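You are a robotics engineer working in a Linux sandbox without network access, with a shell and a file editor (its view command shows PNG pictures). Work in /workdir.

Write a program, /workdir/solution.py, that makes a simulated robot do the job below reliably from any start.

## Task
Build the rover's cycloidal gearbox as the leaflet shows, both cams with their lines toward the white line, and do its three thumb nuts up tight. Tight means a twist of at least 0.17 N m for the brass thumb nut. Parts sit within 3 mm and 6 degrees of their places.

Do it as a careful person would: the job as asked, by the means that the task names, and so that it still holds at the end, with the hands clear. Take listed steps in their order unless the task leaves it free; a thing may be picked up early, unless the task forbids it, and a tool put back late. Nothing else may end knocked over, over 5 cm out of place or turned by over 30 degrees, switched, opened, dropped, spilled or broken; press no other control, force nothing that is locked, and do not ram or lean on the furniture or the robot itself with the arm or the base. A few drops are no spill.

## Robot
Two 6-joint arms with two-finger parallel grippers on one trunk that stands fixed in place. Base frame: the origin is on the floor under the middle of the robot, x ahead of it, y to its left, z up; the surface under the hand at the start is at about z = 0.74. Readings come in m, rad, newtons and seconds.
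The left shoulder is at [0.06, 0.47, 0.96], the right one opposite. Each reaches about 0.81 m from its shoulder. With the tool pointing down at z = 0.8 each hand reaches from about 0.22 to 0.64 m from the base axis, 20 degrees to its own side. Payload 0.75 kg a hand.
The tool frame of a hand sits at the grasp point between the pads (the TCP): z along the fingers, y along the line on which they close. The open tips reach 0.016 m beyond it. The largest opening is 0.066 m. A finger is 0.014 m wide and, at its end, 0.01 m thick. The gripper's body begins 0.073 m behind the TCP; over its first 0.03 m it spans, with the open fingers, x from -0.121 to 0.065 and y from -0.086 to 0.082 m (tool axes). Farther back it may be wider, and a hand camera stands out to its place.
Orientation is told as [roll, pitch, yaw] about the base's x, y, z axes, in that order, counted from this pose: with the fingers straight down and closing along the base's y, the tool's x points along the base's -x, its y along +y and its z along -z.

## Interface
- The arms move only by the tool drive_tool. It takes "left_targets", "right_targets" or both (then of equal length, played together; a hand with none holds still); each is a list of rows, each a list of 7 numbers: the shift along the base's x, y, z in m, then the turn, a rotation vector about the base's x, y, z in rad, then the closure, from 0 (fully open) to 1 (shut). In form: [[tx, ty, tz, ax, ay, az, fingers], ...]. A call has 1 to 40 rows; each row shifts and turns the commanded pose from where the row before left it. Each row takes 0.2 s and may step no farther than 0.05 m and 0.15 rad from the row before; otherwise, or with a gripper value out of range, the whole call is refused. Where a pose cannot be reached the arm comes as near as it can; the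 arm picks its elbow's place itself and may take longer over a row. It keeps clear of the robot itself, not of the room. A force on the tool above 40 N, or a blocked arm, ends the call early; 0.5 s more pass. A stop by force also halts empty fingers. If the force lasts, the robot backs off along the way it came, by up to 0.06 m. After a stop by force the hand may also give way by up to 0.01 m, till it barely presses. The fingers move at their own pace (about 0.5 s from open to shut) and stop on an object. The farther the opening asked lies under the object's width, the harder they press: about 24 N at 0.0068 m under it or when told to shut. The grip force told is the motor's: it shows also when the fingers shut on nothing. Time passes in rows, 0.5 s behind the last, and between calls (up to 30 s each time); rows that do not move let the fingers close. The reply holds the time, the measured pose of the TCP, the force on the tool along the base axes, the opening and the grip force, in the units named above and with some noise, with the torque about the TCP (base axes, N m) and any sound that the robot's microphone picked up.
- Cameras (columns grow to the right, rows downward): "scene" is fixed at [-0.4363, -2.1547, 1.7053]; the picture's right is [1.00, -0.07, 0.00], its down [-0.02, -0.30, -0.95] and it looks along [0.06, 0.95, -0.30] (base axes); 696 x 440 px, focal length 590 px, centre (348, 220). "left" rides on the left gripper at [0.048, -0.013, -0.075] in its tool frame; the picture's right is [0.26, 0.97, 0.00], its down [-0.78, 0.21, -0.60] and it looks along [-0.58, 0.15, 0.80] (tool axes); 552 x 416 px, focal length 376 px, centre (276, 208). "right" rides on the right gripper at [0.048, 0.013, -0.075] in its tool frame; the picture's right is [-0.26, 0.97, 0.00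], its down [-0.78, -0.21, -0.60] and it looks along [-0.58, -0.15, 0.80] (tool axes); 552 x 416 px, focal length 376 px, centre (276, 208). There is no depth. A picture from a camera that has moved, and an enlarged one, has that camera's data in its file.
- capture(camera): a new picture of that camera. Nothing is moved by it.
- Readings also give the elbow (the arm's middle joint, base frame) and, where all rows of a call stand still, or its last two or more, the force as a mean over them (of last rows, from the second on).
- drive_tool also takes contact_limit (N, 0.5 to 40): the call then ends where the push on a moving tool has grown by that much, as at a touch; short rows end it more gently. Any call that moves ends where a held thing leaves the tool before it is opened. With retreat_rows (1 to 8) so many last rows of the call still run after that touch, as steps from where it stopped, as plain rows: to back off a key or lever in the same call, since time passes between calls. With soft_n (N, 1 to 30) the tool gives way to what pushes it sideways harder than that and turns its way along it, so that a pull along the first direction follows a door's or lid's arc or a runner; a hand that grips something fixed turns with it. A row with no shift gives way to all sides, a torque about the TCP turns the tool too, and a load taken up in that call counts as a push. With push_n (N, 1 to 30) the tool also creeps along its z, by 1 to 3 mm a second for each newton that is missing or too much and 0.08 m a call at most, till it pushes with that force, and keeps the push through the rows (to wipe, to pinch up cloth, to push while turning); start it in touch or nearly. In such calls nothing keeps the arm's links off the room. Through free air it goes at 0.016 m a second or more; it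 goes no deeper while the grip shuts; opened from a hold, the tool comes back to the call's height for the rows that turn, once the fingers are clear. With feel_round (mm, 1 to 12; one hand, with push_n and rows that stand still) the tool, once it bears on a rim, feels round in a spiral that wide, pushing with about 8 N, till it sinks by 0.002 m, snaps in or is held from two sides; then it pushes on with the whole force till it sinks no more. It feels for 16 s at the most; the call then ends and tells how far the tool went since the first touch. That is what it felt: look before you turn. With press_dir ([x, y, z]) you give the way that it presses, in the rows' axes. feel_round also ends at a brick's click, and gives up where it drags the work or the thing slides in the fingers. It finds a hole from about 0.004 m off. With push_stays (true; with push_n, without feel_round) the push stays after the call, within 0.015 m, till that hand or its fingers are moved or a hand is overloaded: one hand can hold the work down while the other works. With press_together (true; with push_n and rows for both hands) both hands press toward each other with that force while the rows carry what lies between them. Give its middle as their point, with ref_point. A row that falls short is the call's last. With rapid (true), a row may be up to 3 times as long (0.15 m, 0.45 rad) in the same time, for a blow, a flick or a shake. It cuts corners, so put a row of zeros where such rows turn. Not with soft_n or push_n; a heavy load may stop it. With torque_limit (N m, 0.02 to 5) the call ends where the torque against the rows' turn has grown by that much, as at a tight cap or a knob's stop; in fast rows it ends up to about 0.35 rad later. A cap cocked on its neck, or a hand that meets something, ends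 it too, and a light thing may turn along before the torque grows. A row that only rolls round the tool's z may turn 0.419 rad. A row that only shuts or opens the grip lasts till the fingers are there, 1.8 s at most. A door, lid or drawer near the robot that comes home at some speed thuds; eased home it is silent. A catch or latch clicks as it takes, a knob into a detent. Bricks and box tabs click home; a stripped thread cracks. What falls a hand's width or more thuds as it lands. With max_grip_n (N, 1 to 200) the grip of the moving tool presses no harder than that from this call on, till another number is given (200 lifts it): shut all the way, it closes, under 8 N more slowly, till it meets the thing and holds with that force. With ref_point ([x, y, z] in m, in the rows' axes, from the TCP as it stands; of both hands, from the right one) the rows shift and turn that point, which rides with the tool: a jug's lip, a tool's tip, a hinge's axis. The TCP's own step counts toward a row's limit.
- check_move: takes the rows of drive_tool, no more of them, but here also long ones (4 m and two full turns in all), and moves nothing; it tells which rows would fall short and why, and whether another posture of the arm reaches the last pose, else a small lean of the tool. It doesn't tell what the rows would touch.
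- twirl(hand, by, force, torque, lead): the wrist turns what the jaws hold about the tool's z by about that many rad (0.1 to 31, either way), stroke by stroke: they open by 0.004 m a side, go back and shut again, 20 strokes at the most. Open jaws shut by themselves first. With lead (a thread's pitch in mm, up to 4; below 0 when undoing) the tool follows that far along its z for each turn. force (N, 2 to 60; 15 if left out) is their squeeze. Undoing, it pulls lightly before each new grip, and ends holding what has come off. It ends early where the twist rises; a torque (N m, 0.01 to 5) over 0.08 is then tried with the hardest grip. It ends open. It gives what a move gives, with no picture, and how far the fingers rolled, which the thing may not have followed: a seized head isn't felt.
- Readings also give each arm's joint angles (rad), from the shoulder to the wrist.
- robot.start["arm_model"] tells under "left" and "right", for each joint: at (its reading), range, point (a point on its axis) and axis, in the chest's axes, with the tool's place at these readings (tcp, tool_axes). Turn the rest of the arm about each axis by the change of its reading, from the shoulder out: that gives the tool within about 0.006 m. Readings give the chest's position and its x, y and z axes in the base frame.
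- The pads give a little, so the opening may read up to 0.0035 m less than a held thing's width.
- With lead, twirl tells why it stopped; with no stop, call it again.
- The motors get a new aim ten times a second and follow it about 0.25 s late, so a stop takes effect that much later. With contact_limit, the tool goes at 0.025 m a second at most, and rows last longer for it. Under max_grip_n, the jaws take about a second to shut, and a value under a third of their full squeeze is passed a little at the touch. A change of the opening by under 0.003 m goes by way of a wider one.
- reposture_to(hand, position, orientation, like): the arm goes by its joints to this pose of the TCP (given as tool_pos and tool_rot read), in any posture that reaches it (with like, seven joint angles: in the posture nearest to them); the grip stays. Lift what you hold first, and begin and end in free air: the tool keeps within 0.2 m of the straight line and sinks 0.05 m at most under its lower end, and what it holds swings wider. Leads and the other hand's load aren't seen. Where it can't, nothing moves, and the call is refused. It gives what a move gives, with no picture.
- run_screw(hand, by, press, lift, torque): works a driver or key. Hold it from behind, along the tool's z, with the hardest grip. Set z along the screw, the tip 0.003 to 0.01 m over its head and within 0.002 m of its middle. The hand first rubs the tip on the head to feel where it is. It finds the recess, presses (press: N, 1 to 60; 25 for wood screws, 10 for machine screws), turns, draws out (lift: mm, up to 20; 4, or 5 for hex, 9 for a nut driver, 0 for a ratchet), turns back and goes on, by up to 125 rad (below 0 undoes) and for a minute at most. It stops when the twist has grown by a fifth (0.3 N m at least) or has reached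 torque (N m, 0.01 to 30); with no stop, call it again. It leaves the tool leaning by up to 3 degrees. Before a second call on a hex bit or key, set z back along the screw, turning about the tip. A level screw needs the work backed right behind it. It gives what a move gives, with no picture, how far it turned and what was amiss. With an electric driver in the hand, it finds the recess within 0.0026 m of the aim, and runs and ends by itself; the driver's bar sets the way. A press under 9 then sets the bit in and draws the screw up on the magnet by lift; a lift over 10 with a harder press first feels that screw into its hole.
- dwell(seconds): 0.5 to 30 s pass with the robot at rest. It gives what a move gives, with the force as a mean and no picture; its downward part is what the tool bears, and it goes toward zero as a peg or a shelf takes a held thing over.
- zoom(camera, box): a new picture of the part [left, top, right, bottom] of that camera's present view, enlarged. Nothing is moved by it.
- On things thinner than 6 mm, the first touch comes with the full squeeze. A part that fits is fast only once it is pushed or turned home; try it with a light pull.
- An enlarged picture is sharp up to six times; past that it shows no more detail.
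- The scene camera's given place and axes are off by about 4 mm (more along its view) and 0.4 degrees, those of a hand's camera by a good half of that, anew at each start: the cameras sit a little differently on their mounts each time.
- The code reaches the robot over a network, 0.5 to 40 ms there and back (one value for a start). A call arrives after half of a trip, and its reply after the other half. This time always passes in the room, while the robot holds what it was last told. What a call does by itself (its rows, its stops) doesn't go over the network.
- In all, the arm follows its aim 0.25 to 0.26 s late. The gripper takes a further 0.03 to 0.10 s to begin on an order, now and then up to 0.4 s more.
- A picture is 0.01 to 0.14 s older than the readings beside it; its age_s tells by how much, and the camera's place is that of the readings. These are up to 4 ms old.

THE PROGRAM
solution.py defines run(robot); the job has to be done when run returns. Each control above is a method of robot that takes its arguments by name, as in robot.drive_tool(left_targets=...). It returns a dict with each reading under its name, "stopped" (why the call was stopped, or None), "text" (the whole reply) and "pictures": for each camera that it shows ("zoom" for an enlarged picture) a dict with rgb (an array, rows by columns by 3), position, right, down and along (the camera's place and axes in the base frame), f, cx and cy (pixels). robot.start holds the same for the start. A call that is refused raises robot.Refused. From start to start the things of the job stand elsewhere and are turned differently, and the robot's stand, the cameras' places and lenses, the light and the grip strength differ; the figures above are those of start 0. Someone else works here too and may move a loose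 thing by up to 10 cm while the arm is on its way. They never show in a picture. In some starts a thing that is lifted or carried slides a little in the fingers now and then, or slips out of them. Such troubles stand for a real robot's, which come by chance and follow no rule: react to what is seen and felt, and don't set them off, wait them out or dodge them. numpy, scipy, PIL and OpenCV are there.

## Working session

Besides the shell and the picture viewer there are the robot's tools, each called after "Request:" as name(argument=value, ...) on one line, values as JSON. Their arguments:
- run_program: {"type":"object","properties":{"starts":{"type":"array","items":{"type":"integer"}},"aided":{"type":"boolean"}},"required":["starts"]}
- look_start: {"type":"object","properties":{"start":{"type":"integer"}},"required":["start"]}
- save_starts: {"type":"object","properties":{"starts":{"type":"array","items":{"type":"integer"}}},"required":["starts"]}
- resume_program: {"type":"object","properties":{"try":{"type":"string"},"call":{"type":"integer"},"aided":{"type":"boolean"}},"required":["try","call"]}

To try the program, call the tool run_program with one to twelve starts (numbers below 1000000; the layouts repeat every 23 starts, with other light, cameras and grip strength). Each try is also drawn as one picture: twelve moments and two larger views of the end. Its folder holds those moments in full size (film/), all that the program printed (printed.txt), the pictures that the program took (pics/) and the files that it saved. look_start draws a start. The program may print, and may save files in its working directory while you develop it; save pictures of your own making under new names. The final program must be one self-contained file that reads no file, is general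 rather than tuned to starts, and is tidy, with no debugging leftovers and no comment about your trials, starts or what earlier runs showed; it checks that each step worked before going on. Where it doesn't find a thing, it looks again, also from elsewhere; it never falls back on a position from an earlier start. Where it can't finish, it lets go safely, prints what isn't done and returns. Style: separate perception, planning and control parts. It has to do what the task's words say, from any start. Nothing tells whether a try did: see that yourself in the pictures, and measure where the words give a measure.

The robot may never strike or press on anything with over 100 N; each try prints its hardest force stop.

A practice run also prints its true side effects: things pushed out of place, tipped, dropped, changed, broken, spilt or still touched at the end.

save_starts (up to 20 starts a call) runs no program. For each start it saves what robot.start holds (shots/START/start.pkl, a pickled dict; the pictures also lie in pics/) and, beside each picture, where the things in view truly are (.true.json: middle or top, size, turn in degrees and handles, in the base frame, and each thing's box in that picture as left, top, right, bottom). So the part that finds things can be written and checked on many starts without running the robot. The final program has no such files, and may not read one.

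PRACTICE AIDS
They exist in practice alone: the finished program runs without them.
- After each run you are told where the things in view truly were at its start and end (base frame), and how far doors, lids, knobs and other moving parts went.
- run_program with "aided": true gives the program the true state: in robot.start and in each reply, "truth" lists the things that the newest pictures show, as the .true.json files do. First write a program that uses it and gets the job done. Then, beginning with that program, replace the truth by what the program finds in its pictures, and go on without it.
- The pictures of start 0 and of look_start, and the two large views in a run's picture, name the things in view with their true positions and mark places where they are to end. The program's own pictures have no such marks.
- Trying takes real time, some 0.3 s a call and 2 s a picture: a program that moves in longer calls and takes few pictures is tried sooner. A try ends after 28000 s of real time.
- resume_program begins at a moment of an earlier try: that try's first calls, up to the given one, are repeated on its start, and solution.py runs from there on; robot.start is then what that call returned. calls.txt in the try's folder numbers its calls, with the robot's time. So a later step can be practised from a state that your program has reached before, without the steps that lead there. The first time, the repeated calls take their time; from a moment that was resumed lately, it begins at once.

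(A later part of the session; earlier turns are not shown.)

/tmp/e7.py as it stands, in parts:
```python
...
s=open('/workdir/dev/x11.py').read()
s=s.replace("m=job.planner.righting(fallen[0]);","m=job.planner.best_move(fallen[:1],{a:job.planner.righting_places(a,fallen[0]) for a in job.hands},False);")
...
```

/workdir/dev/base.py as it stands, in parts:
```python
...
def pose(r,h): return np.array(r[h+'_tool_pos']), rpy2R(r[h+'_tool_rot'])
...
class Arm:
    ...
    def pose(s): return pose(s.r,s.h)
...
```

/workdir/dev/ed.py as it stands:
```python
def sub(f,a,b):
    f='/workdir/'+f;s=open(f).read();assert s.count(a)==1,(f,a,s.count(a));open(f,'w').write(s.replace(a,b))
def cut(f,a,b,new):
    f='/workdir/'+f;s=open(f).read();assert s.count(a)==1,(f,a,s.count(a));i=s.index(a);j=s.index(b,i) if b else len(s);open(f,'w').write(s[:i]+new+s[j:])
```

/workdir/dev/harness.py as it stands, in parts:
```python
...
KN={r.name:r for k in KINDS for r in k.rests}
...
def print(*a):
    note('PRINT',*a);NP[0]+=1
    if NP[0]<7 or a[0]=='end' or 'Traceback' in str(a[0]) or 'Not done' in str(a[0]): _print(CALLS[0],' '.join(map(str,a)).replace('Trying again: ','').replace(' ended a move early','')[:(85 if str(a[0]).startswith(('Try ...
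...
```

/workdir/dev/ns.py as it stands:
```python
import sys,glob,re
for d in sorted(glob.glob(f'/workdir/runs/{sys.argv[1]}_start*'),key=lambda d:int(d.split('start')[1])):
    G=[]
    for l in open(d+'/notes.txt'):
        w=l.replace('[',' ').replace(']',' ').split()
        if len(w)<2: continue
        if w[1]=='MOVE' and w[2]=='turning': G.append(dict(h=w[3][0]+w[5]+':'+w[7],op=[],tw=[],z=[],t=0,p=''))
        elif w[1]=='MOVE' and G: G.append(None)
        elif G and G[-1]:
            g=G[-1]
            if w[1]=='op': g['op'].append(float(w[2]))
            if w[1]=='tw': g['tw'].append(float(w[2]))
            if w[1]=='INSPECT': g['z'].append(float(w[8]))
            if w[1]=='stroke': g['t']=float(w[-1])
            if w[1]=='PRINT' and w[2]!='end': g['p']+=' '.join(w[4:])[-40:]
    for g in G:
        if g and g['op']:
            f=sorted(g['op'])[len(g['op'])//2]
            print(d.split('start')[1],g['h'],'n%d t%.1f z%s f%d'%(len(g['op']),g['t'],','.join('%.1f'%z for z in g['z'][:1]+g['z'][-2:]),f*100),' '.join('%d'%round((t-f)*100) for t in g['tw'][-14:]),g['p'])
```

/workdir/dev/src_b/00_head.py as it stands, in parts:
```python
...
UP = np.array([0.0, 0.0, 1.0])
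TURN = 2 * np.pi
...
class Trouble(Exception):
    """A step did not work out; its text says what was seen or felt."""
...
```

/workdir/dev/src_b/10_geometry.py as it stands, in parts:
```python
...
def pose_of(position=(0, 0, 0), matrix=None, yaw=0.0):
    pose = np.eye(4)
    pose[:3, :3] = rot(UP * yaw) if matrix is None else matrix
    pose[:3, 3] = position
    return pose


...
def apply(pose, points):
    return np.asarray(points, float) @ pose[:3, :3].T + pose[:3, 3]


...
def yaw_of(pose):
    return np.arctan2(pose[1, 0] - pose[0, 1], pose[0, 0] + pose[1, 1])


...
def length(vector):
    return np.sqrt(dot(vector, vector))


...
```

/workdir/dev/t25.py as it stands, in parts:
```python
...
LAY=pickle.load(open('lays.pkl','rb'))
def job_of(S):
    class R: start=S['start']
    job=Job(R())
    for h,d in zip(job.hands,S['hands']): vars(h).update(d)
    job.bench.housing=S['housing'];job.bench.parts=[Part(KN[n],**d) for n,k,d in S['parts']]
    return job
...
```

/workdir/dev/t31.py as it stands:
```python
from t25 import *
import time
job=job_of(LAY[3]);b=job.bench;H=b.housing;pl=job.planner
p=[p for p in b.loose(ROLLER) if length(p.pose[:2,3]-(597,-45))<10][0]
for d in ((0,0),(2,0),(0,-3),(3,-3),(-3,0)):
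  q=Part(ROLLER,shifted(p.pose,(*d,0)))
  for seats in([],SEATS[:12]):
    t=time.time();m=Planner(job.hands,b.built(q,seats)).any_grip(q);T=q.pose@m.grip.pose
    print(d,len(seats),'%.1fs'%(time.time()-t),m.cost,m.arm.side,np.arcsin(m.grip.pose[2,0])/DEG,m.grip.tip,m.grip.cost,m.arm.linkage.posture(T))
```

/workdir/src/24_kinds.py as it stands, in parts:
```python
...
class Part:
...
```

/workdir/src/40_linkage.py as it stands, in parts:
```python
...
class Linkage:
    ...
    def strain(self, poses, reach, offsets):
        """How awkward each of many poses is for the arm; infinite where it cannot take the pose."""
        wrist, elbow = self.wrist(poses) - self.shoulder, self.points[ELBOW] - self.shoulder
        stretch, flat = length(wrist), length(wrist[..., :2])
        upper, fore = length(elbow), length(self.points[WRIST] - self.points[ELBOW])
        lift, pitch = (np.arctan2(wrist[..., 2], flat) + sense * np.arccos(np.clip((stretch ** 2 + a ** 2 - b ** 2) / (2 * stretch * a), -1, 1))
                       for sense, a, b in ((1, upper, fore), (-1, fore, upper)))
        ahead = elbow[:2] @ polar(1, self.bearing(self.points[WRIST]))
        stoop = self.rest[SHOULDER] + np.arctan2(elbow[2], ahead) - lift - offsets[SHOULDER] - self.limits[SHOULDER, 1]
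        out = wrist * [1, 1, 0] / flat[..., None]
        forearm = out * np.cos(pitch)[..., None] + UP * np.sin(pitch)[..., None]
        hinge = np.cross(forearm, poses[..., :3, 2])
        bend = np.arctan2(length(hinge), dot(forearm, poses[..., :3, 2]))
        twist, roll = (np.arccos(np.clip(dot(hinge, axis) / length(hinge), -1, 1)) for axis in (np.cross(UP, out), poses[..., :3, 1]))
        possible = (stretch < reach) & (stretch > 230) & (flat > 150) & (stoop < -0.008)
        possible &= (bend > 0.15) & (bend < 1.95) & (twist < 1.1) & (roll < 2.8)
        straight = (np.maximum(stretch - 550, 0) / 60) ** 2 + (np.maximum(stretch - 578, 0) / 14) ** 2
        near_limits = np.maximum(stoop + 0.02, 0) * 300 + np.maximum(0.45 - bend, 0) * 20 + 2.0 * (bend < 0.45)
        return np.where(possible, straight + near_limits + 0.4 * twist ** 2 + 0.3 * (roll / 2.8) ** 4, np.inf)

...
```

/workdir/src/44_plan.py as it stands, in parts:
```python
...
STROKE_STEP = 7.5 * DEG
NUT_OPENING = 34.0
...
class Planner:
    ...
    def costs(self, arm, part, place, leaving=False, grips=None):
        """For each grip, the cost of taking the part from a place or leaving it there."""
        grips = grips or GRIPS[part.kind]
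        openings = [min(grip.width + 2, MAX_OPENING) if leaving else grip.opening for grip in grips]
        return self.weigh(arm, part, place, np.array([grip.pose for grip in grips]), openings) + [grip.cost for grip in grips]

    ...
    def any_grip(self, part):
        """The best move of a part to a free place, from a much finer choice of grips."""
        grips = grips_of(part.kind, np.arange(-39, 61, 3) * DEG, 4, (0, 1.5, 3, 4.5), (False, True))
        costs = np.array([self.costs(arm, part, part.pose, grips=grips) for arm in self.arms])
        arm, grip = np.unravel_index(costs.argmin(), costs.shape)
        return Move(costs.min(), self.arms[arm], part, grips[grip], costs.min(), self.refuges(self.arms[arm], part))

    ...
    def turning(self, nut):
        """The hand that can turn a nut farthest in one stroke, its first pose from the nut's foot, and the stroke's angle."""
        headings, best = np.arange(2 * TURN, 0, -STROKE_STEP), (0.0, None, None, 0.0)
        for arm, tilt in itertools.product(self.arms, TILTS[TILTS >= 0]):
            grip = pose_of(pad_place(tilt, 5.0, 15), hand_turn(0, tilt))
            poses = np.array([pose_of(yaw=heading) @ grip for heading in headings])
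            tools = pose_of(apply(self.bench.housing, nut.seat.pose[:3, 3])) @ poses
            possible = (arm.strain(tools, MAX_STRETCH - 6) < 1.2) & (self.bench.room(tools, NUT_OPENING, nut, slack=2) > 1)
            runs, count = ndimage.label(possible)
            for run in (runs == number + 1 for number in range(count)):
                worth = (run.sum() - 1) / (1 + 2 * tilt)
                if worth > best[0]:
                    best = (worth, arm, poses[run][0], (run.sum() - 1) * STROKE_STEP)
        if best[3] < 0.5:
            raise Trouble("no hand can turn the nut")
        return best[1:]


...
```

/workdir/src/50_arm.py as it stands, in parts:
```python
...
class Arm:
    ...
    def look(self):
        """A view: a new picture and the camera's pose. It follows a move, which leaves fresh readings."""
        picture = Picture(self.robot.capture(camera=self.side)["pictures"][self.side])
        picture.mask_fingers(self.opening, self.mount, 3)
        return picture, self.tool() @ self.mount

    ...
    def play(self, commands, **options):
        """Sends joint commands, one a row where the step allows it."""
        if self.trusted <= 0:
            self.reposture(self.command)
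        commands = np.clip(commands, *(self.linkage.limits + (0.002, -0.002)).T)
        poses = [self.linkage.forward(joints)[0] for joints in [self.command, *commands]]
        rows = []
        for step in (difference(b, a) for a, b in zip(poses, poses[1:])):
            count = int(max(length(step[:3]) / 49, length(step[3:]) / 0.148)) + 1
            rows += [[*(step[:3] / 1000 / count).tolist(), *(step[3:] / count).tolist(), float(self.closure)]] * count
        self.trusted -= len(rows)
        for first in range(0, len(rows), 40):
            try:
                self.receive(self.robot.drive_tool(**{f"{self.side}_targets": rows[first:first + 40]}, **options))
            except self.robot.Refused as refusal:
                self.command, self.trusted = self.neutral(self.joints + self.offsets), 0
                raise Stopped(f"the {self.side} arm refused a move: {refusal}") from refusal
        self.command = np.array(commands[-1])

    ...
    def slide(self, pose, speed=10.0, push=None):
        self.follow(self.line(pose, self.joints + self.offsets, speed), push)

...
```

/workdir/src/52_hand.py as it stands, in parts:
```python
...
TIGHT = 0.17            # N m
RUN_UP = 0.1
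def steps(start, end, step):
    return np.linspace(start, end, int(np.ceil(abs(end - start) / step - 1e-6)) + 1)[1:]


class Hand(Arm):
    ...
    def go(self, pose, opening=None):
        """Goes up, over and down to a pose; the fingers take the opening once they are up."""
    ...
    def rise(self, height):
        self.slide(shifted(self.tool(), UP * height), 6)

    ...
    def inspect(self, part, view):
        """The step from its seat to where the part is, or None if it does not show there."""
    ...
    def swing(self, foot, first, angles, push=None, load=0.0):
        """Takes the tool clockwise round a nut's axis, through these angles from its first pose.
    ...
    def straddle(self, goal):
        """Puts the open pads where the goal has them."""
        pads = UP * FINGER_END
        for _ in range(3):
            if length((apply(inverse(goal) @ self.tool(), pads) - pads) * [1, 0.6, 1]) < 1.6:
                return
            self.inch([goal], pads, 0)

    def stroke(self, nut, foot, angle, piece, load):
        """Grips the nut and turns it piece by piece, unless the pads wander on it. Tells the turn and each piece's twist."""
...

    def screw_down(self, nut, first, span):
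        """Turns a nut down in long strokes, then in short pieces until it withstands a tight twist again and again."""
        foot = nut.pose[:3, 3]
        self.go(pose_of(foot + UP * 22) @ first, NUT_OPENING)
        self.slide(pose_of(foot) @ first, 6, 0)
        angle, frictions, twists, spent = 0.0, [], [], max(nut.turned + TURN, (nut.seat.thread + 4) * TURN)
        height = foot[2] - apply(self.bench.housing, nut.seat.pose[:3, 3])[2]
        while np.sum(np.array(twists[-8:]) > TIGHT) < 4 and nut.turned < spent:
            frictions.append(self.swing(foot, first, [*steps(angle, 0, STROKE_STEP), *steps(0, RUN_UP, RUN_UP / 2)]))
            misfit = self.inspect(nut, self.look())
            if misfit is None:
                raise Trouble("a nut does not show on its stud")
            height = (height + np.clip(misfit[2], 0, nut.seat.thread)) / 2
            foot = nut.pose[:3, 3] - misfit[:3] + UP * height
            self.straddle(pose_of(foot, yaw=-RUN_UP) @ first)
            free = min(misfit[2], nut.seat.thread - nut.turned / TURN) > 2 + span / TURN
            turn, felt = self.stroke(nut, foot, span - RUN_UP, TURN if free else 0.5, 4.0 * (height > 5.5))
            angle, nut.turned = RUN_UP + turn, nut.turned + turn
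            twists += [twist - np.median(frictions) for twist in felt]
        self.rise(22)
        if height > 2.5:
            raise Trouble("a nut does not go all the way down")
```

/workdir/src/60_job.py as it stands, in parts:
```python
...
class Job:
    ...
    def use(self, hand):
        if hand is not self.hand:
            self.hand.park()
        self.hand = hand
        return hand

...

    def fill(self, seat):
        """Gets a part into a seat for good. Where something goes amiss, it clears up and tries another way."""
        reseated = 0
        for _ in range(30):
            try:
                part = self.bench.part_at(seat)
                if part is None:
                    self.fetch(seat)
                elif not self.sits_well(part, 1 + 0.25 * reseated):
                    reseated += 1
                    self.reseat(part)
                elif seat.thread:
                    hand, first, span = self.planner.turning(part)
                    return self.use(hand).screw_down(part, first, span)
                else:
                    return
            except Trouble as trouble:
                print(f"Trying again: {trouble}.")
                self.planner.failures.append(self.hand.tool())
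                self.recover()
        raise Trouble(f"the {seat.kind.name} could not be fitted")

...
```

```bash
cd /workdir/dev; cat > e1.py <<'E'
from ed import *
sub('src/40_linkage.py',"(stoop < -0.008)","(stoop < 0.004)")
sub('src/40_linkage.py',"np.maximum(stoop + 0.02, 0) * 300","np.maximum(stoop + 0.02, 0) * 200")
sub('src/50_arm.py',"(0.002, -0.002)","(0.001, -0.001)")
E
python e1.py; python t31.py; cat > t34.py <<'E'
from t25 import *
rel=[(KN[n],d['pose'][:2,3]-S['housing'][:2,3],yaw_of(d['pose'])) for S in LAY.values() for n,k,d in S['parts']]
rel=[r for r in rel if r[1][0]>40 and abs(r[1][1])<200];print(len(rel))
job=job_of(LAY[3]);H0=job.bench.housing
for hx,hy in eval(sys.argv[1]):
    H=job.bench.housing=pose_of((hx,hy,796),yaw=-TURN/4);out=[]
    for kind,xy,yaw in rel:
        p=Part(kind,pose_of((*(H[:2,3]+xy),740),yaw=yaw))
        if p.pose[0,3]>675: continue
        job.bench.parts=[p];c=min(job.planner.costs(a,p,p.pose).min() for a in job.hands)
        if c>10: c=job.planner.any_grip(p).cost
        if c>10: out.append('%s(%d,%d)d%d %.0f'%(kind.name[:3],*xy,min(length(p.pose[:2,3]-a.linkage.shoulder[:2]) for a in job.hands),c))
    print(hx,hy,'; '.join(out),flush=True)
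E
python t34.py "[(500,-100),(500,0),(450,-100),(450,0)]" > /tmp/a.txt & python t34.py "[(500,-50),(500,50),(500,100),(450,-50)]"; wait; cat /tmp/a.txt
```

```text
(0, 0) 0 2.4s 14.39931269813495 left -53.99999999999998 12.5 5.053057584392169 [ 0.73  1.21  0.8   0.61  0.25 -0.7 ]
(0, 0) 12 3.7s 14.39931269813495 left -53.99999999999998 12.5 5.053057584392169 [ 0.73  1.21  0.8   0.61  0.25 -0.7 ]
(2, 0) 0 2.4s 15.91615414050713 left -53.99999999999998 12.5 5.053057584392169 [ 0.72  1.22  0.78  0.59  0.25 -0.68]
(2, 0) 12 3.0s 15.91615414050713 left -53.99999999999998 12.5 5.053057584392169 [ 0.72  1.22  0.78  0.59  0.25 -0.68]
(0, -3) 0 2.2s 17.150382256844864 left -53.99999999999998 12.5 5.053057584392169 [ 0.73  1.22  0.77  0.57  0.25 -0.66]
(0, -3) 12 3.2s 17.150382256844864 left -53.99999999999998 12.5 5.053057584392169 [ 0.73  1.22  0.77  0.57  0.25 -0.66]
(3, -3) 0 2.1s 20.783447022105715 left -56.99999999999999 15.5 8.458807987548065 [ 0.72  1.22  0.8   0.83  0.2  -0.91]
(3, -3) 12 3.1s 20.783447022105715 left -56.99999999999999 15.5 8.458807987548065 [ 0.72  1.22  0.8   0.83  0.2  -0.91]
(-3, 0) 0 2.2s 12.254780295184297 left -53.99999999999998 12.5 5.053057584392169 [ 0.73  1.2   0.82  0.63  0.23 -0.72]
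(-3, 0) 12 3.2s 12.254780295184297 left -53.99999999999998 12.5 5.053057584392169 [ 0.73  1.2   0.82  0.63  0.23 -0.72]
44
500 -50 thu(156,65)d750 inf; thu(112,42)d720 16; out(132,44)d737 inf; out(139,62)d737 39; ora(138,-22)d702 inf
500 50 red(69,-117)d649 inf; thu(130,-42)d734 inf; thu(154,-24)d742 inf; red(125,-64)d726 inf; thu(157,-72)d746 19; ora(138,-22)d728 inf; out(165,-70)d753 inf
500 100 red(69,-117)d681 inf; thu(130,-42)d703 inf; red(125,-64)d713 inf; thu(157,-72)d743 inf; ora(138,-22)d699 inf; thu(172,-142)d746 17; out(165,-70)d748 inf
450 -50 
44
500 -100 thu(156,65)d738 inf; thu(112,42)d689 inf; rol(97,60)d689 12; blu(133,58)d715 inf; out(132,44)d706 25; bal(151,126)d739 15
500 0 thu(154,-24)d743 inf; ora(138,-22)d731 inf
450 -100 rol(198,107)d748 18
450 0 
```

```bash
cd /workdir; python dev/ns.py 041; grep -h PROBE runs/041_start*/notes.txt | cut -c1-220; grep -h "YAW\| stroke\| tw" runs/041_start0/notes.txt | sed -n 1,75p | cut -c1-80 | paste -sd'|' | sed 's/  */ /g' | cut -c1-2500; cat runs/041_start0/printed.txt | tail -5
```

```text
0 r0:307 n8 t5.9 z7.2,3.5,1.3 f9 5 2 -1 5 3 -1 4 8 5 10 20 23 28 24 
0 l24:105 n40 t10.8 z7.2,0.8,1.1 f10 13 27 1 10 12 26 5 2 15 19 -5 0 19 20 
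0 r0:315 n14 t7.0 z6.8,0.7,0.7 f10 11 10 20 10 15 15 19 17 25 26 27 27 11 14 
24 r36:127 n23 t7.3 z6.2,0.3,0.2 f15 17 -8 -23 5 36 -3 -2 4 26 19 -19 -9 17 18 
24 l30:112 n22 t6.2 z6.0,-0.2,-0.5 f9 -16 -10 -9 -13 -15 -5 -3 4 23 22 16 21 13 31 
28 r12:150 n28 t10.8 z6.5,0.8,0.5 f9 20 11 6 2 6 16 19 10 4 13 19 21 11 3 
28 l12:120 n23 t7.0 z6.2,0.6,0.5 f11 14 18 10 14 16 21 16 13 12 22 13 19 20 23 
28 r0:315 n14 t10.5 z6.9,0.8,0.5 f10 20 16 12 19 10 7 2 1 8 14 13 19 12 16 
257 PROBE 1 tilt 0 F 24 29/-166 27/-166 20/-166 26/-166 21/-166 14/-166 19/-166 24/-167 30/-167
293 PROBE -1 tilt 0 F 24 -23/-166 -31/-166 -27/-163 -23/-160 -16/-157 -21/-155 -16/-151 -14/-149 -17/-146 -17/-143 -17/-140 -12/-137 -14/-134 -15/-131 -15/-128 -7/-126
656 PROBE 1 tilt 24 F 24 33/16 30/16 18/16 22/16 29/16 12/16 0/16 29/16 34/16
691 PROBE -1 tilt 24 F 24 -29/16 -32/17 -29/17 -24/17 -25/17 -24/18 -23/18 -14/18 -21/18 -10/18 -21/18 -27/18 -36/19 -32/19 -33/19 -28/20
897 PROBE 1 tilt 0 F 24 30/147 30/147 31/147 22/147 23/147 17/147 23/147 28/147 36/147
932 PROBE -1 tilt 0 F 24 -20/147 -28/147 -30/148 -33/148 -32/149 -29/149 -27/149 -30/150 -22/150 -23/150 -17/150 -17/150 -25/151 -27/151 -31/152 -30/154
372 PROBE 1 tilt 36 F 29 10/-148 19/-148 36/-148 31/-148 19/-149 20/-149 21/-149 11/-149 11/-149
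407 PROBE -1 tilt 36 F 29 -9/-149 -16/-149 -14/-148 -8/-148 -9/-148 -16/-148 -21/-148 -31/-147 -32/-146 -35/-144 -47/-141 -34/-139 -39/-136 -31/-133 -35/-130 -40/-127
622 PROBE 1 tilt 29 F 29 10/-172 8/-172 29/-172 29/-173 40/-173 20/-174 23/-174 32/-174 15/-174
657 PROBE -1 tilt 29 F 29 -14/-174 -15/-174 -9/-173 -3/-173 -7/-173 -24/-173 -30/-173 -36/-171 -32/-169 -24/-165 -29/-163 -30/-160 -28/-157 -31/-154 -18/-151 -19/-148
426 PROBE 1 tilt 11 F 22 20/38 22/38 35/37 21/37 27/37 21/37 19/37 13/37 12/37
461 PROBE -1 tilt 11 F 22 -21/37 -17/37 -11/38 -13/38 -8/38 -8/38 -12/38 -25/38 -21/38 -23/38 -27/39 -23/39 -19/39 -12/39 -14/39 -13/40
672 PROBE 1 tilt 11 F 22 12/-84 29/-84 30/-84 40/-85 27/-85 29/-85 22/-85 17/-85 19/-85
707 PROBE -1 tilt 11 F 22 -19/-85 -12/-85 -21/-85 -11/-85 -3/-85 -18/-84 -25/-84 -28/-84 -27/-81 -22/-79 -23/-76 -20/-73 -14/-71 -20/-68 -16/-65 -22/-62
961 PROBE 1 tilt 0 F 22 16/161 14/161 23/161 25/161 34/161 29/161 28/161 25/161 19/161
996 PROBE -1 tilt 0 F 22 -23/161 -21/161 -16/161 -12/161 -12/161 -18/161 -22/161 -25/162 -31/162 -26/162 -25/163 -20/163 -20/163 -17/163 -17/163 -14/163
139 YAW -128.00 0.84|144 YAW -128.00 0.84|147 tw 0.12 -0.12 [ 0. -0. 0.] 5.27|148 stroke 5.27 [0.12] 0.00|152 YAW -69.00 0.84|155 tw 0.12 -0.12 [ 1. -0. -0.] 5.27|157 stroke 5.27 [0.12] 0.84|160 YAW -10.00 0.84|163 tw 0.08 -0.08 [-0. 1. -0.] 5.27|165 stroke 5.27 [0.08] 1.68|168 YAW 50.00 0.84|171 tw 0.11 -0.11 [0. 0. 0.] 5.27|173 stroke 5.27 [0.11] 2.51|176 YAW 110.00 0.84|179 tw 0.09 -0.09 [-0. 0. 0.] 5.27|181 stroke 5.27 [0.09] 3.35|184 YAW 170.00 0.84|186 tw 0.15 -0.15 [-0. 0. -0.] 0.48|187 tw 0.11 -0.11 [-0. 0. -0.] 0.96|189 tw 0.11 -0.11 [-0. 0. 0.] 1.44|190 tw 0.11 -0.11 [-0. 0. 0.] 1.92|191 tw 0.09 -0.09 [-0. 0. -0.] 2.39|192 tw 0.10 -0.10 [-0. 0. -0.] 2.87|193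 tw 0.10 -0.10 [-0. 0. 0.] 3.35|194 tw 0.12 -0.12 [-0. 0. 0.] 3.83|195 tw 0.13 -0.13 [0. 0. 0.] 4.31|196 tw 0.11 -0.11 [0. 0. 0.] 4.79|197 tw 0.11 -0.11 [0. 0. 0.] 5.27|199 stroke 5.27 [0.15 0.11 0.11 0.11 0.09 0.1 0.1 0.12 0.13 0.11 0.11] 4.19|202 YAW -130.00 0.83|204 tw 0.14 -0.14 [-0. -0. 0.] 0.48|205 tw 0.11 -0.11 [-0. -0. -0.] 0.96|207 tw 0.13 -0.13 [-0. 0. 0.] 1.44|208 tw 0.10 -0.10 [-0. 1. -0.] 1.92|209 tw 0.14 -0.14 [-0. 1. -0.] 2.39|210 tw 0.11 -0.11 [ 0. 1. -0.] 2.87|211 tw 0.08 -0.08 [ 0. 0. -0.] 3.35|212 tw 0.14 -0.14 [0. 0. 0.] 3.83|213 tw 0.12 -0.12 [0. 0. 0.] 4.31|214 tw 0.08 -0.08 [ 0. -0. 0.] 4.79|215 tw 0.13 -0.13 [0. 0. 0.] 5.27|217 stroke 5.27 [0.14 0.11 0.13 0.1 0.14 0.11 0.08 0.14 0.12 0.08 0.13] 5.03|220 YAW -70.00 0.83|223 tw 0.17 -0.17 [ 0. -0. -0.] 0.48|225 tw 0.14 -0.14 [-0. -0. 0.] 0.96|226 tw 0.19 -0.19 [-0. -0. 0.] 1.44|227 tw 0.29 -0.29 [-0. 2. 0.] 1.92|228 tw 0.32 -0.32 [1. 2. 0.] 2.39|229 tw 0.37 -0.37 [2. 1. 0.] 2.87|230 tw 0.33 -0.33 [2. 0. 1.] 3.35|231 stroke 3.35 [0.17 0.14 0.19 0.29 0.32 0.37 0.33] 5.87|236 YAW -166.00 0.83|240 tw 0.29 -0.29 [0. 1. 0.] 0.05|242 tw 0.27 -0.27 [1. 1. 0.] 0.10|244 tw 0.21 -0.21 [0. 0. 0.] 0.15|246 tw 0.27 -0.27 [0. 0. 0.] 0.20|248 tw 0.21 -0.21 [0. 0. 0.] 0.25|250 tw 0.15 -0.15 [0. 0. 0.] 0.30|252 tw 0.20 -0.20 [-0. 0. 0.] 0.35|254 tw 0.25 -0.25 [-0. 0. 0.] 0.40|256 tw 0.30 -0.30 [-0. 0. 0.] 0.45|261 tw -0.24 0.24 [0. 0. 0.] -0.05|263 tw -0.32 0.32 [0. 0. 0.] -0.10|265 tw -0.27 0.27 [0. 0. 0.] -0.15|267 tw -0.24 0.24 [0. 0. 0.] -0.20|269 tw -0.17 0.17 [0. 0. 0.] -0.25|271 tw -0.21 0.21 [0. 0. 0.] -0.30|273 tw -0.16 0.16 [0. 0. 0.] -0.35|275 tw -0.15 0.15 [0. 0. 0.] -0.40|277 tw -0.18 0.18 [0. 0. 0.] -0.45|279 tw -0.18 0.18 [0. 0. 0.] -0.50|281 tw -0.17 0.17 [1. 0. 0.] -0.55|283 tw -0.12 0.12 [1. 1. 0.]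 -0.60|285 tw -0.15 0.15
103 18 parts [450.11 -45.01]
936 end 1640.9 cpu 133 MB 273
```

```bash
cd /workdir/dev; cat > e1.py <<'E'
from ed import *
cut('src/52_hand.py','    def screw_down(self, nut, first, span):',None,'''    def screw_down(self, nut, first, span):
        """Turns a nut down in long strokes, then in short ones until it has withstood a tight twist again and again.

        Tells whether it has."""
        foot = nut.pose[:3, 3]
        self.go(pose_of(foot + UP * 22) @ first, NUT_OPENING)
        self.slide(pose_of(foot) @ first, 6, 0)
        angle, frictions, tight = 0.0, [], []
        height = foot[2] - apply(self.bench.housing, nut.seat.pose[:3, 3])[2]
        for _ in range(int(max(nut.seat.thread * TURN - nut.turned, 0) / (span - RUN_UP)) + 18):
            frictions.append(self.swing(foot, first, [*steps(angle, 0, STROKE_STEP), *steps(0, RUN_UP, RUN_UP / 2)]))
            misfit = self.inspect(nut, self.look())
            if misfit is None:
                raise Trouble("a nut does not show on its stud")
            height = (height + np.clip(misfit[2], 0, nut.seat.thread)) / 2
            foot = nut.pose[:3, 3] - misfit[:3] + UP * height
            self.straddle(pose_of(foot, yaw=-RUN_UP) @ first)
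            free = min(misfit[2], nut.seat.thread - nut.turned / TURN) > 2 + span / TURN
            wanted, piece = (span - RUN_UP, TURN) if free else (0.48, 0.06) if any(tight[-2:]) else (span - RUN_UP, 0.3)
            turn, twists = self.stroke(nut, foot, wanted, piece, 4.0 * (height > 5.5))
            angle, nut.turned = RUN_UP + turn, nut.turned + turn
            tight.append(max(twists) - np.median(frictions) > TIGHT)
            if sum(tight[-9:]) >= 6:
                break
        self.rise(22)
        if height > 2.5:
            raise Trouble("a nut does not go all the way down")
        return sum(tight) >= 2


''')
sub('src/60_job.py','''                    hand, first, span = self.planner.turning(part)
                    return self.use(hand).screw_down(part, first, span)
''','''                    return self.tighten(part)
''')
sub('src/60_job.py','''    def fill(self, seat):''','''    def tighten(self, nut):
        hand, first, span = self.planner.turning(nut)
        if not self.use(hand).screw_down(nut, first, span):
            print(f"Not done for sure: a thumb nut is down, but the fingers slip on it before a twist of {TIGHT} N m is felt.")

    def fill(self, seat):''')
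sub('src/44_plan.py',"if best[3] < 0.5:","if best[3] < 0.6:")
E
python e1.py; cd ..; tail -c 300 src/52_hand.py; python dev/mk.py 0 18
```

```text
P + turn, nut.turned + turn
            tight.append(max(twists) - np.median(frictions) > TIGHT)
            if sum(tight[-9:]) >= 6:
                break
        self.rise(22)
        if height > 2.5:
            raise Trouble("a nut does not go all the way down")
        return sum(tight) >= 2
```

Request:
run_program(starts=[26,47,25,32,51,56,23,50,30,31])

```text
start 26: the program ran to its end; ended at 2360 s after 1185 calls; force stops 0; side effects: none; picture: runs/042_start26/film.png
truly, at the start (base frame, m): gold cam middle [0.406, 0.128, 0.744], turned 10.0 degrees; ball bearing middle [0.575, 0.052, 0.744], turned -144.0 degrees; orange lobed disc middle [0.641, 0.266, 0.744], turned 17.0 degrees; red cam middle [0.492, -0.303, 0.744], turned -90.0 degrees; ball bearing middle [0.349, -0.394, 0.744], turned 139.0 degrees; blue lobed disc middle [0.328, -0.157, 0.744], turned -130.0 degrees; white roller middle [0.669, 0.096, 0.751], turned 40.0 degrees; white roller middle [0.393, 0.172, 0.751], turned 180.0 degrees; white roller middle [0.435, 0.023, 0.751], turned -65.0 degrees; white roller middle [0.596, -0.038, 0.751], turned 68.0 degrees; white roller middle [0.446, 0.087, 0.751], turned -63.0 degrees; white roller middle [0.531, 0.167, 0.751], turned 27.0 degrees; white roller middle [0.468, 0.225, 0.751], turned 84.0 degrees; output hub middle [0.342, -0.029, 0.763], turned 32.0 degrees; green gearbox cover middle [0.546, -0.419, 0.744], turned -64.0 degrees; brass thumb nut middle [0.5, -0.212, 0.748], turned -102.0 degrees
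truly, at the end (base frame, m): white roller middle [0.47, -0.124, 0.807], turned -27.0 degrees; output hub middle [0.5, -0.1, 0.821], turned 29.0 degrees; green gearbox cover middle [0.489, -0.099, 0.822], turned -90.0 degrees; brass thumb nut middle [0.44, -0.1, 0.834], turned -85.0 degrees; brass thumb nut middle [0.53, -0.152, 0.834], turned -143.0 degrees
102 18 parts [ 498.28 -106.26]
1185 end 2360.3 cpu 305 MB 319

start 47: the program ran to its end; ended at 2360 s after 1246 calls; force stops 0; side effects: none; picture: runs/042_start47/film.png
truly, at the start (base frame, m): gold cam middle [0.549, -0.134, 0.744], turned 163.0 degrees; orange lobed disc middle [0.32, 0.289, 0.744], turned -61.0 degrees; red cam middle [0.401, 0.188, 0.744], turned 38.0 degrees; ball bearing middle [0.368, -0.289, 0.744], turned 153.0 degrees; blue lobed disc middle [0.489, -0.212, 0.744], turned 93.0 degrees; white roller middle [0.451, 0.128, 0.751], turned -108.0 degrees; white roller middle [0.559, 0.127, 0.751], turned 87.0 degrees; white roller middle [0.644, 0.238, 0.751], turned -99.0 degrees; white roller middle [0.475, 0.312, 0.751], turned 172.0 degrees; white roller middle [0.373, 0.015, 0.751], turned -149.0 degrees; white roller middle [0.525, 0.119, 0.751], turned 98.0 degrees; white roller middle [0.44, 0.212, 0.751], turned -47.0 degrees; output hub middle [0.515, 0.239, 0.763], turned -120.0 degrees; green gearbox cover middle [0.551, -0.373, 0.744], turned -162.0 degrees; brass thumb nut middle [0.367, -0.047, 0.748], turned -79.0 degrees; brass thumb nut middle [0.422, 0.283, 0.748], turned -63.0 degrees
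truly, at the end (base frame, m): orange lobed disc middle [0.5, -0.001, 0.8], turned -151.0 degrees; blue lobed disc middle [0.5, 0.002, 0.808], turned 91.0 degrees; white roller middle [0.483, 0.035, 0.807], turned -113.0 degrees; white roller middle [0.517, 0.035, 0.807], turned -91.0 degrees; white roller middle [0.463, 0.009, 0.807], turned 175.0 degrees; white roller middle [0.5, -0.038, 0.807], turned -128.0 degrees; white roller middle [0.47, -0.023, 0.807], turned -94.0 degrees; output hub middle [0.5, -0.001, 0.821], turned -151.0 degrees; green gearbox cover middle [0.505, 0.009, 0.822], turned 150.0 degrees; brass thumb nut middle [0.53, -0.052, 0.834], turned -134.0 degrees; brass thumb nut middle [0.53, 0.052, 0.834], turned -167.0 degrees; brass thumb nut middle [0.44, 0.0, 0.834], turned -80.0 degrees
104 18 parts [500.72  -4.6 ]
199 the red cam is no longer where it was seen.
1246 end 2359.6 cpu 362 MB 330

start 25: the program ran to its end; ended at 2327 s after 1175 calls; force stops 0; side effects: none; picture: runs/042_start25/film.png
truly, at the start (base frame, m): gold cam middle [0.521, 0.011, 0.744], turned 159.0 degrees; ball bearing middle [0.311, 0.227, 0.744], turned -4.0 degrees; orange lobed disc middle [0.534, 0.255, 0.744], turned 12.0 degrees; red cam middle [0.469, -0.22, 0.744], turned -19.0 degrees; ball bearing middle [0.378, -0.255, 0.744], turned 85.0 degrees; blue lobed disc middle [0.304, -0.284, 0.744], turned -112.0 degrees; white roller middle [0.367, 0.311, 0.751], turned -167.0 degrees; white roller middle [0.435, 0.126, 0.751], turned 0.0 degrees; white roller middle [0.327, 0.167, 0.751], turned 9.0 degrees; white roller middle [0.514, -0.056, 0.751], turned -162.0 degrees; white roller middle [0.522, 0.334,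 0.751], turned 3.0 degrees; output hub middle [0.315, 0.073, 0.763], turned -178.0 degrees; green gearbox cover middle [0.498, -0.336, 0.744], turned -99.0 degrees; brass thumb nut middle [0.531, -0.146, 0.748], turned 50.0 degrees; brass thumb nut middle [0.281, -0.359, 0.748], turned 124.0 degrees; gearbox leaflet middle [0.727, -0.118, 0.873], turned -79.0 degrees
truly, at the end (base frame, m): white roller middle [0.37, -0.124, 0.807], turned -99.0 degrees; output hub middle [0.4, -0.1, 0.821], turned 150.0 degrees; green gearbox cover middle [0.389, -0.1, 0.822], turned -90.0 degrees; brass thumb nut middle [0.43, -0.152, 0.834], turned -93.0 degrees
176 18 parts [396.54 -94.88]
1175 end 2326.8 cpu 257 MB 331

start 32: the program ran to its end; ended at 5191 s after 2284 calls; force stops 0; side effects: none; picture: runs/042_start32/film.png
truly, at the start (base frame, m): gold cam middle [0.351, 0.038, 0.744], turned -59.0 degrees; ball bearing middle [0.379, -0.08, 0.744], turned -158.0 degrees; orange lobed disc middle [0.525, 0.405, 0.744], turned 57.0 degrees; red cam middle [0.608, -0.127, 0.744], turned 27.0 degrees; ball bearing middle [0.537, -0.115, 0.744], turned -133.0 degrees; blue lobed disc middle [0.403, -0.229, 0.744], turned 87.0 degrees; white roller middle [0.454, 0.359, 0.751], turned 22.0 degrees; white roller middle [0.372, 0.25, 0.751], turned 106.0 degrees; white roller middle [0.407, 0.324, 0.751], turned 169.0 degrees; white roller middle [0.374, 0.204, 0.751], turned 27.0 degrees; white roller middle [0.434, 0.407, 0.751], turned 80.0 degrees; white roller middle [0.572, 0.242, 0.751], turned -76.0 degrees; white roller middle [0.527, 0.319, 0.751], turned -152.0 degrees; output hub middle [0.432, 0.471, 0.763], turned -92.0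 degrees; green gearbox cover middle [0.517, -0.291, 0.744], turned 90.0 degrees; brass thumb nut middle [0.598, 0.369, 0.748], turned -17.0 degrees
truly, at the end (base frame, m): white roller middle [0.454, 0.359, 0.751], turned 22.0 degrees; white roller middle [0.372, 0.25, 0.751], turned 106.0 degrees; white roller middle [0.434, 0.407, 0.751], turned 80.0 degrees; white roller middle [0.527, 0.319, 0.751], turned -152.0 degrees; output hub middle [0.432, 0.471, 0.763], turned -92.0 degrees; green gearbox cover middle [0.517, -0.291, 0.744], turned 90.0 degrees; brass thumb nut middle [0.598, 0.369, 0.748], turned -17.0 degrees
108 18 parts [497.57  50.88]
202 the ball bearing is no longer where it was seen.
262 the blue disc is not to be seen on its seat.
401 a blue disc is nowhere to be seen.
473 a blue disc is nowhere to be seen.
545 a blue disc is nowhere to be seen.
2284 Not done the blue disc could not be fitted

start 51: the program ran to its end; ended at 2231 s after 1193 calls; force stops 0; side effects: none; picture: runs/042_start51/film.png
truly, at the start (base frame, m): gold cam middle [0.507, 0.317, 0.744], turned -7.0 degrees; ball bearing middle [0.319, -0.024, 0.744], turned -19.0 degrees; orange lobed disc middle [0.528, 0.162, 0.744], turned -102.0 degrees; red cam middle [0.512, -0.175, 0.744], turned 24.0 degrees; ball bearing middle [0.381, 0.198, 0.744], turned 167.0 degrees; blue lobed disc middle [0.587, 0.053, 0.744], turned -120.0 degrees; white roller middle [0.439, 0.364, 0.751], turned 36.0 degrees; white roller middle [0.555, 0.355, 0.751], turned 91.0 degrees; white roller middle [0.344, 0.143, 0.751], turned 124.0 degrees; white roller middle [0.308, 0.042, 0.751], turned 147.0 degrees; output hub middle [0.491, 0.259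, 0.763], turned 169.0 degrees; green gearbox cover middle [0.388, -0.284, 0.744], turned 126.0 degrees; brass thumb nut middle [0.444, 0.132, 0.748], turned -64.0 degrees; brass thumb nut middle [0.361, -0.128, 0.748], turned 85.0 degrees; brass thumb nut middle [0.61, -0.073, 0.748], turned 171.0 degrees; gearbox leaflet middle [0.766, -0.061, 0.873], turned -83.0 degrees
truly, at the end (base frame, m): orange lobed disc middle [0.449, -0.001, 0.8], turned -30.0 degrees; blue lobed disc middle [0.449, 0.002, 0.808], turned -33.0 degrees; white roller middle [0.48, -0.024, 0.807], turned -180.0 degrees; white roller middle [0.487, 0.009, 0.807], turned 42.0 degrees; white roller middle [0.42, -0.024, 0.807], turned 55.0 degrees; white roller middle [0.467, 0.035, 0.807], turned 60.0 degrees; white roller middle [0.45, -0.038, 0.807], turned -151.0 degrees; output hub middle [0.45, 0.0, 0.821], turned 149.0 degrees; green gearbox cover middle [0.455, 0.009, 0.822], turned 150.0 degrees; brass thumb nut middle [0.48, 0.052, 0.834], turned -137.0 degrees; brass thumb nut middle [0.48, -0.052, 0.834], turned 150.0 degrees
101 18 parts [452.68  -5.34]
150 the left arm: stopped in row 10 (left hand): the held thing left the tool; the comman
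457 the right arm: stopped in row 9 (right hand): the held thing left the tool; the comma
1193 end 2231.2 cpu 245 MB 313

start 56: the program ran to its end; ended at 2643 s after 1391 calls; force stops 0; side effects: none; picture: runs/042_start56/film.png
truly, at the start (base frame, m): gold cam middle [0.509, 0.299, 0.744], turned 17.0 degrees; ball bearing middle [0.657, 0.125, 0.744], turned -75.0 degrees; orange lobed disc middle [0.481, 0.191, 0.744], turned 85.0 degrees; red cam middle [0.561, -0.203, 0.744], turned 47.0 degrees; ball bearing middle [0.367, -0.128, 0.744], turned 96.0 degrees; blue lobed disc middle [0.466, -0.206, 0.744], turned 22.0 degrees; white roller middle [0.514, 0.391, 0.751], turned -92.0 degrees; white roller middle [0.469, 0.259, 0.751], turned 55.0 degrees; white roller middle [0.412, 0.082, 0.751], turned 39.0 degrees; white roller middle [0.564, 0.113, 0.751], turned 123.0 degrees; white roller middle [0.589, 0.252, 0.751], turned 141.0 degrees; white roller middle [0.355, 0.075, 0.751], turned 112.0 degrees; white roller middle [0.418, 0.25, 0.751], turned 106.0 degrees; output hub middle [0.664, -0.073, 0.763], turned 172.0 degrees; green gearbox cover middle [0.654, -0.352, 0.744], turned -148.0 degrees; brass thumb nut middle [0.354, -0.279, 0.748], turned -102.0 degrees
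truly, at the end (base frame, m): blue lobed disc middle [0.5, 0.002, 0.808], turned 149.0 degrees; white roller middle [0.47, -0.024, 0.807], turned -145.0 degrees; white roller middle [0.483, 0.035, 0.807], turned 15.0 degrees; white roller middle [0.516, 0.034, 0.807], turned 74.0 degrees; output hub middle [0.5, 0.0, 0.821], turned 150.0 degrees; green gearbox cover middle [0.506, 0.01, 0.822], turned 150.0 degrees; brass thumb nut middle [0.44, 0.0, 0.834], turned -69.0 degrees; brass thumb nut middle [0.53, -0.052, 0.834], turned -17.0 degrees; brass thumb nut middle [0.53, 0.052, 0.834], turned 17.0 degrees
152 18 parts [497.31   4.75]
213 the orange disc cannot be put down as it sits in the fingers.
287 the red cam is no longer where it was seen.
477 the fallen90_roller is not where it was seen.
489 the fallen90_roller is no longer where it was seen.
1391 end 2642.7 cpu 303 MB 350

start 23: the program ran to its end; ended at 2020 s after 1094 calls; force stops 0; side effects: none; picture: runs/042_start23/film.png
truly, at the start (base frame, m): ball bearing middle [0.329, -0.073, 0.744], turned 72.0 degrees; orange lobed disc middle [0.399, 0.292, 0.744], turned 38.0 degrees; red cam middle [0.395, -0.195, 0.744], turned -34.0 degrees; ball bearing middle [0.513, -0.304, 0.744], turned -61.0 degrees; blue lobed disc middle [0.49, -0.219, 0.744], turned 167.0 degrees; white roller middle [0.478, 0.301, 0.751], turned 126.0 degrees; white roller middle [0.567, 0.367, 0.751], turned 75.0 degrees; white roller middle [0.519, 0.246, 0.751], turned -129.0 degrees; white roller middle [0.321, 0.126, 0.751], turned 136.0 degrees; white roller middle [0.548, 0.122, 0.751], turned -97.0 degrees; white roller middle [0.648, 0.239, 0.751], turned 3.0 degrees; white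 roller middle [0.373, 0.076, 0.751], turned -170.0 degrees; output hub middle [0.431, 0.158, 0.763], turned -77.0 degrees; green gearbox cover middle [0.402, -0.416, 0.744], turned 160.0 degrees; brass thumb nut middle [0.607, 0.016, 0.748], turned -168.0 degrees; brass thumb nut middle [0.362, 0.18, 0.748], turned 2.0 degrees
truly, at the end (base frame, m): orange lobed disc middle [0.45, -0.051, 0.8], turned -32.0 degrees; white roller middle [0.42, -0.074, 0.807], turned -3.0 degrees; white roller middle [0.45, -0.088, 0.807], turned -148.0 degrees; output hub middle [0.45, -0.05, 0.821], turned -31.0 degrees; green gearbox cover middle [0.455, -0.041, 0.822], turned 150.0 degrees; brass thumb nut middle [0.39, -0.05, 0.834], turned 88.0 degrees; brass thumb nut middle [0.48, 0.002, 0.834], turned -3.0 degrees; brass thumb nut middle [0.48, -0.102, 0.834], turned -142.0 degrees
99 18 parts [449.9  -45.47]
1094 end 2019.7 cpu 205 MB 342

start 50: the program ran to its end; ended at 1978 s after 1054 calls; force stops 0; side effects: none; picture: runs/042_start50/film.png
truly, at the start (base frame, m): gold cam middle [0.514, -0.139, 0.744], turned 120.0 degrees; ball bearing middle [0.517, 0.305, 0.744], turned 77.0 degrees; orange lobed disc middle [0.608, 0.347, 0.744], turned -136.0 degrees; red cam middle [0.576, -0.065, 0.744], turned 104.0 degrees; ball bearing middle [0.326, -0.233, 0.744], turned -58.0 degrees; blue lobed disc middle [0.59, -0.154, 0.744], turned -34.0 degrees; white roller middle [0.386, 0.344, 0.751], turned 66.0 degrees; white roller middle [0.367, 0.145, 0.751], turned 104.0 degrees; white roller middle [0.405, 0.146, 0.751], turned -99.0 degrees; white roller middle [0.391, 0.187, 0.751], turned -65.0 degrees; white roller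 middle [0.65, 0.107, 0.751], turned -21.0 degrees; white roller middle [0.502, 0.175, 0.751], turned 115.0 degrees; output hub middle [0.411, 0.453, 0.763], turned 39.0 degrees; green gearbox cover middle [0.488, -0.374, 0.744], turned -36.0 degrees; brass thumb nut middle [0.306, 0.028, 0.748], turned 31.0 degrees; brass thumb nut middle [0.626, 0.246, 0.748], turned 41.0 degrees
truly, at the end (base frame, m): orange lobed disc middle [0.45, -0.002, 0.8], turned -151.0 degrees; blue lobed disc middle [0.45, 0.003, 0.808], turned 28.0 degrees; white roller middle [0.467, 0.034, 0.807], turned -123.0 degrees; white roller middle [0.42, -0.023, 0.807], turned -110.0 degrees; white roller middle [0.45, -0.038, 0.807], turned 58.0 degrees; output hub middle [0.45, 0.0, 0.821], turned -32.0 degrees; green gearbox cover middle [0.439, 0.0, 0.822], turned -90.0 degrees; brass thumb nut middle [0.48, -0.052, 0.834], turned 15.0 degrees; brass thumb nut middle [0.39, 0.0, 0.834], turned -124.0 degrees; brass thumb nut middle [0.48, 0.052, 0.834], turned 78.0 degrees
99 18 parts [445.19   0.96]
1054 end 1977.8 cpu 200 MB 277

start 30: the program ran to its end; ended at 2057 s after 1046 calls; force stops 0; side effects: none; picture: runs/042_start30/film.png
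truly, at the start (base frame, m): gold cam middle [0.538, 0.048, 0.744], turned 42.0 degrees; ball bearing middle [0.455, 0.174, 0.744], turned 10.0 degrees; orange lobed disc middle [0.249, 0.114, 0.744], turned -106.0 degrees; red cam middle [0.456, -0.286, 0.744], turned -20.0 degrees; ball bearing middle [0.312, -0.316, 0.744], turned -124.0 degrees; blue lobed disc middle [0.261, -0.166, 0.744], turned 90.0 degrees; white roller middle [0.337, 0.231, 0.751], turned -95.0 degrees; white roller middle [0.291, 0.238, 0.751], turned -32.0 degrees; white roller middle [0.31, 0.294, 0.751], turned 162.0 degrees; white roller middle [0.393, 0.042, 0.751], turned -70.0 degrees; white roller middle [0.434, 0.314, 0.751], turned 150.0 degrees; white roller middle [0.46, 0.038, 0.751], turned -62.0 degrees; white roller middle [0.529, 0.13, 0.751], turned 55.0 degrees; output hub middle [0.541, -0.038, 0.763], turned -91.0 degrees; green gearbox cover middle [0.432, -0.457, 0.744], turned -67.0 degrees; brass thumb nut middle [0.327, 0.076, 0.748], turned -170.0 degrees
truly, at the end (base frame, m): white roller middle [0.37, -0.124, 0.807], turned -150.0 degrees; output hub middle [0.399, -0.1, 0.821], turned -90.0 degrees; green gearbox cover middle [0.388, -0.1, 0.822], turned -90.0 degrees; brass thumb nut middle [0.34, -0.1, 0.834], turned 128.0 degrees; brass thumb nut middle [0.43, -0.152, 0.834], turned 131.0 degrees
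104 18 parts [400.74 -98.59]
1046 end 2056.8 cpu 224 MB 282

start 31: the program ran to its end; ended at 2126 s after 1126 calls; force stops 0; side effects: none; picture: runs/042_start31/film.png
truly, at the start (base frame, m): ball bearing middle [0.356, 0.251, 0.744], turned 107.0 degrees; orange lobed disc middle [0.588, -0.071, 0.744], turned -73.0 degrees; ball bearing middle [0.358, -0.258, 0.744], turned 82.0 degrees; blue lobed disc middle [0.357, -0.364, 0.744], turned 171.0 degrees; white roller middle [0.42, 0.096, 0.751], turned 88.0 degrees; white roller middle [0.426, 0.359, 0.751], turned -13.0 degrees; white roller middle [0.411, 0.15, 0.751], turned -10.0 degrees; white roller middle [0.292, 0.266, 0.751], turned 25.0 degrees; white roller middle [0.563, 0.057, 0.751], turned 70.0 degrees; white roller middle [0.404, 0.211, 0.751], turned 165.0 degrees; white roller middle [0.4, 0.312, 0.751], turned -62.0 degrees; output hub middle [0.48, 0.255, 0.763], turned 92.0 degrees; green gearbox cover middle [0.518, -0.406, 0.744], turned -64.0 degrees; brass thumb nut middle [0.399, -0.19, 0.748], turned 14.0 degrees; brass thumb nut middle [0.573, -0.168, 0.748], turned 177.0 degrees; brass thumb nut middle [0.357, 0.075, 0.748], turned 20.0 degrees
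truly, at the end (base frame, m): white roller middle [0.467, -0.016, 0.807], turned -120.0 degrees; white roller middle [0.487, -0.042, 0.807], turned 7.0 degrees; output hub middle [0.45, -0.05, 0.821], turned 30.0 degrees; green gearbox cover middle [0.439, -0.05, 0.822], turned -90.0 degrees; brass thumb nut middle [0.48, 0.002, 0.834], turned -29.0 degrees
101 18 parts [452.31 -51.82]
147 the orange disc is no longer where it was seen.
1126 end 2126.0 cpu 221 MB 350
```

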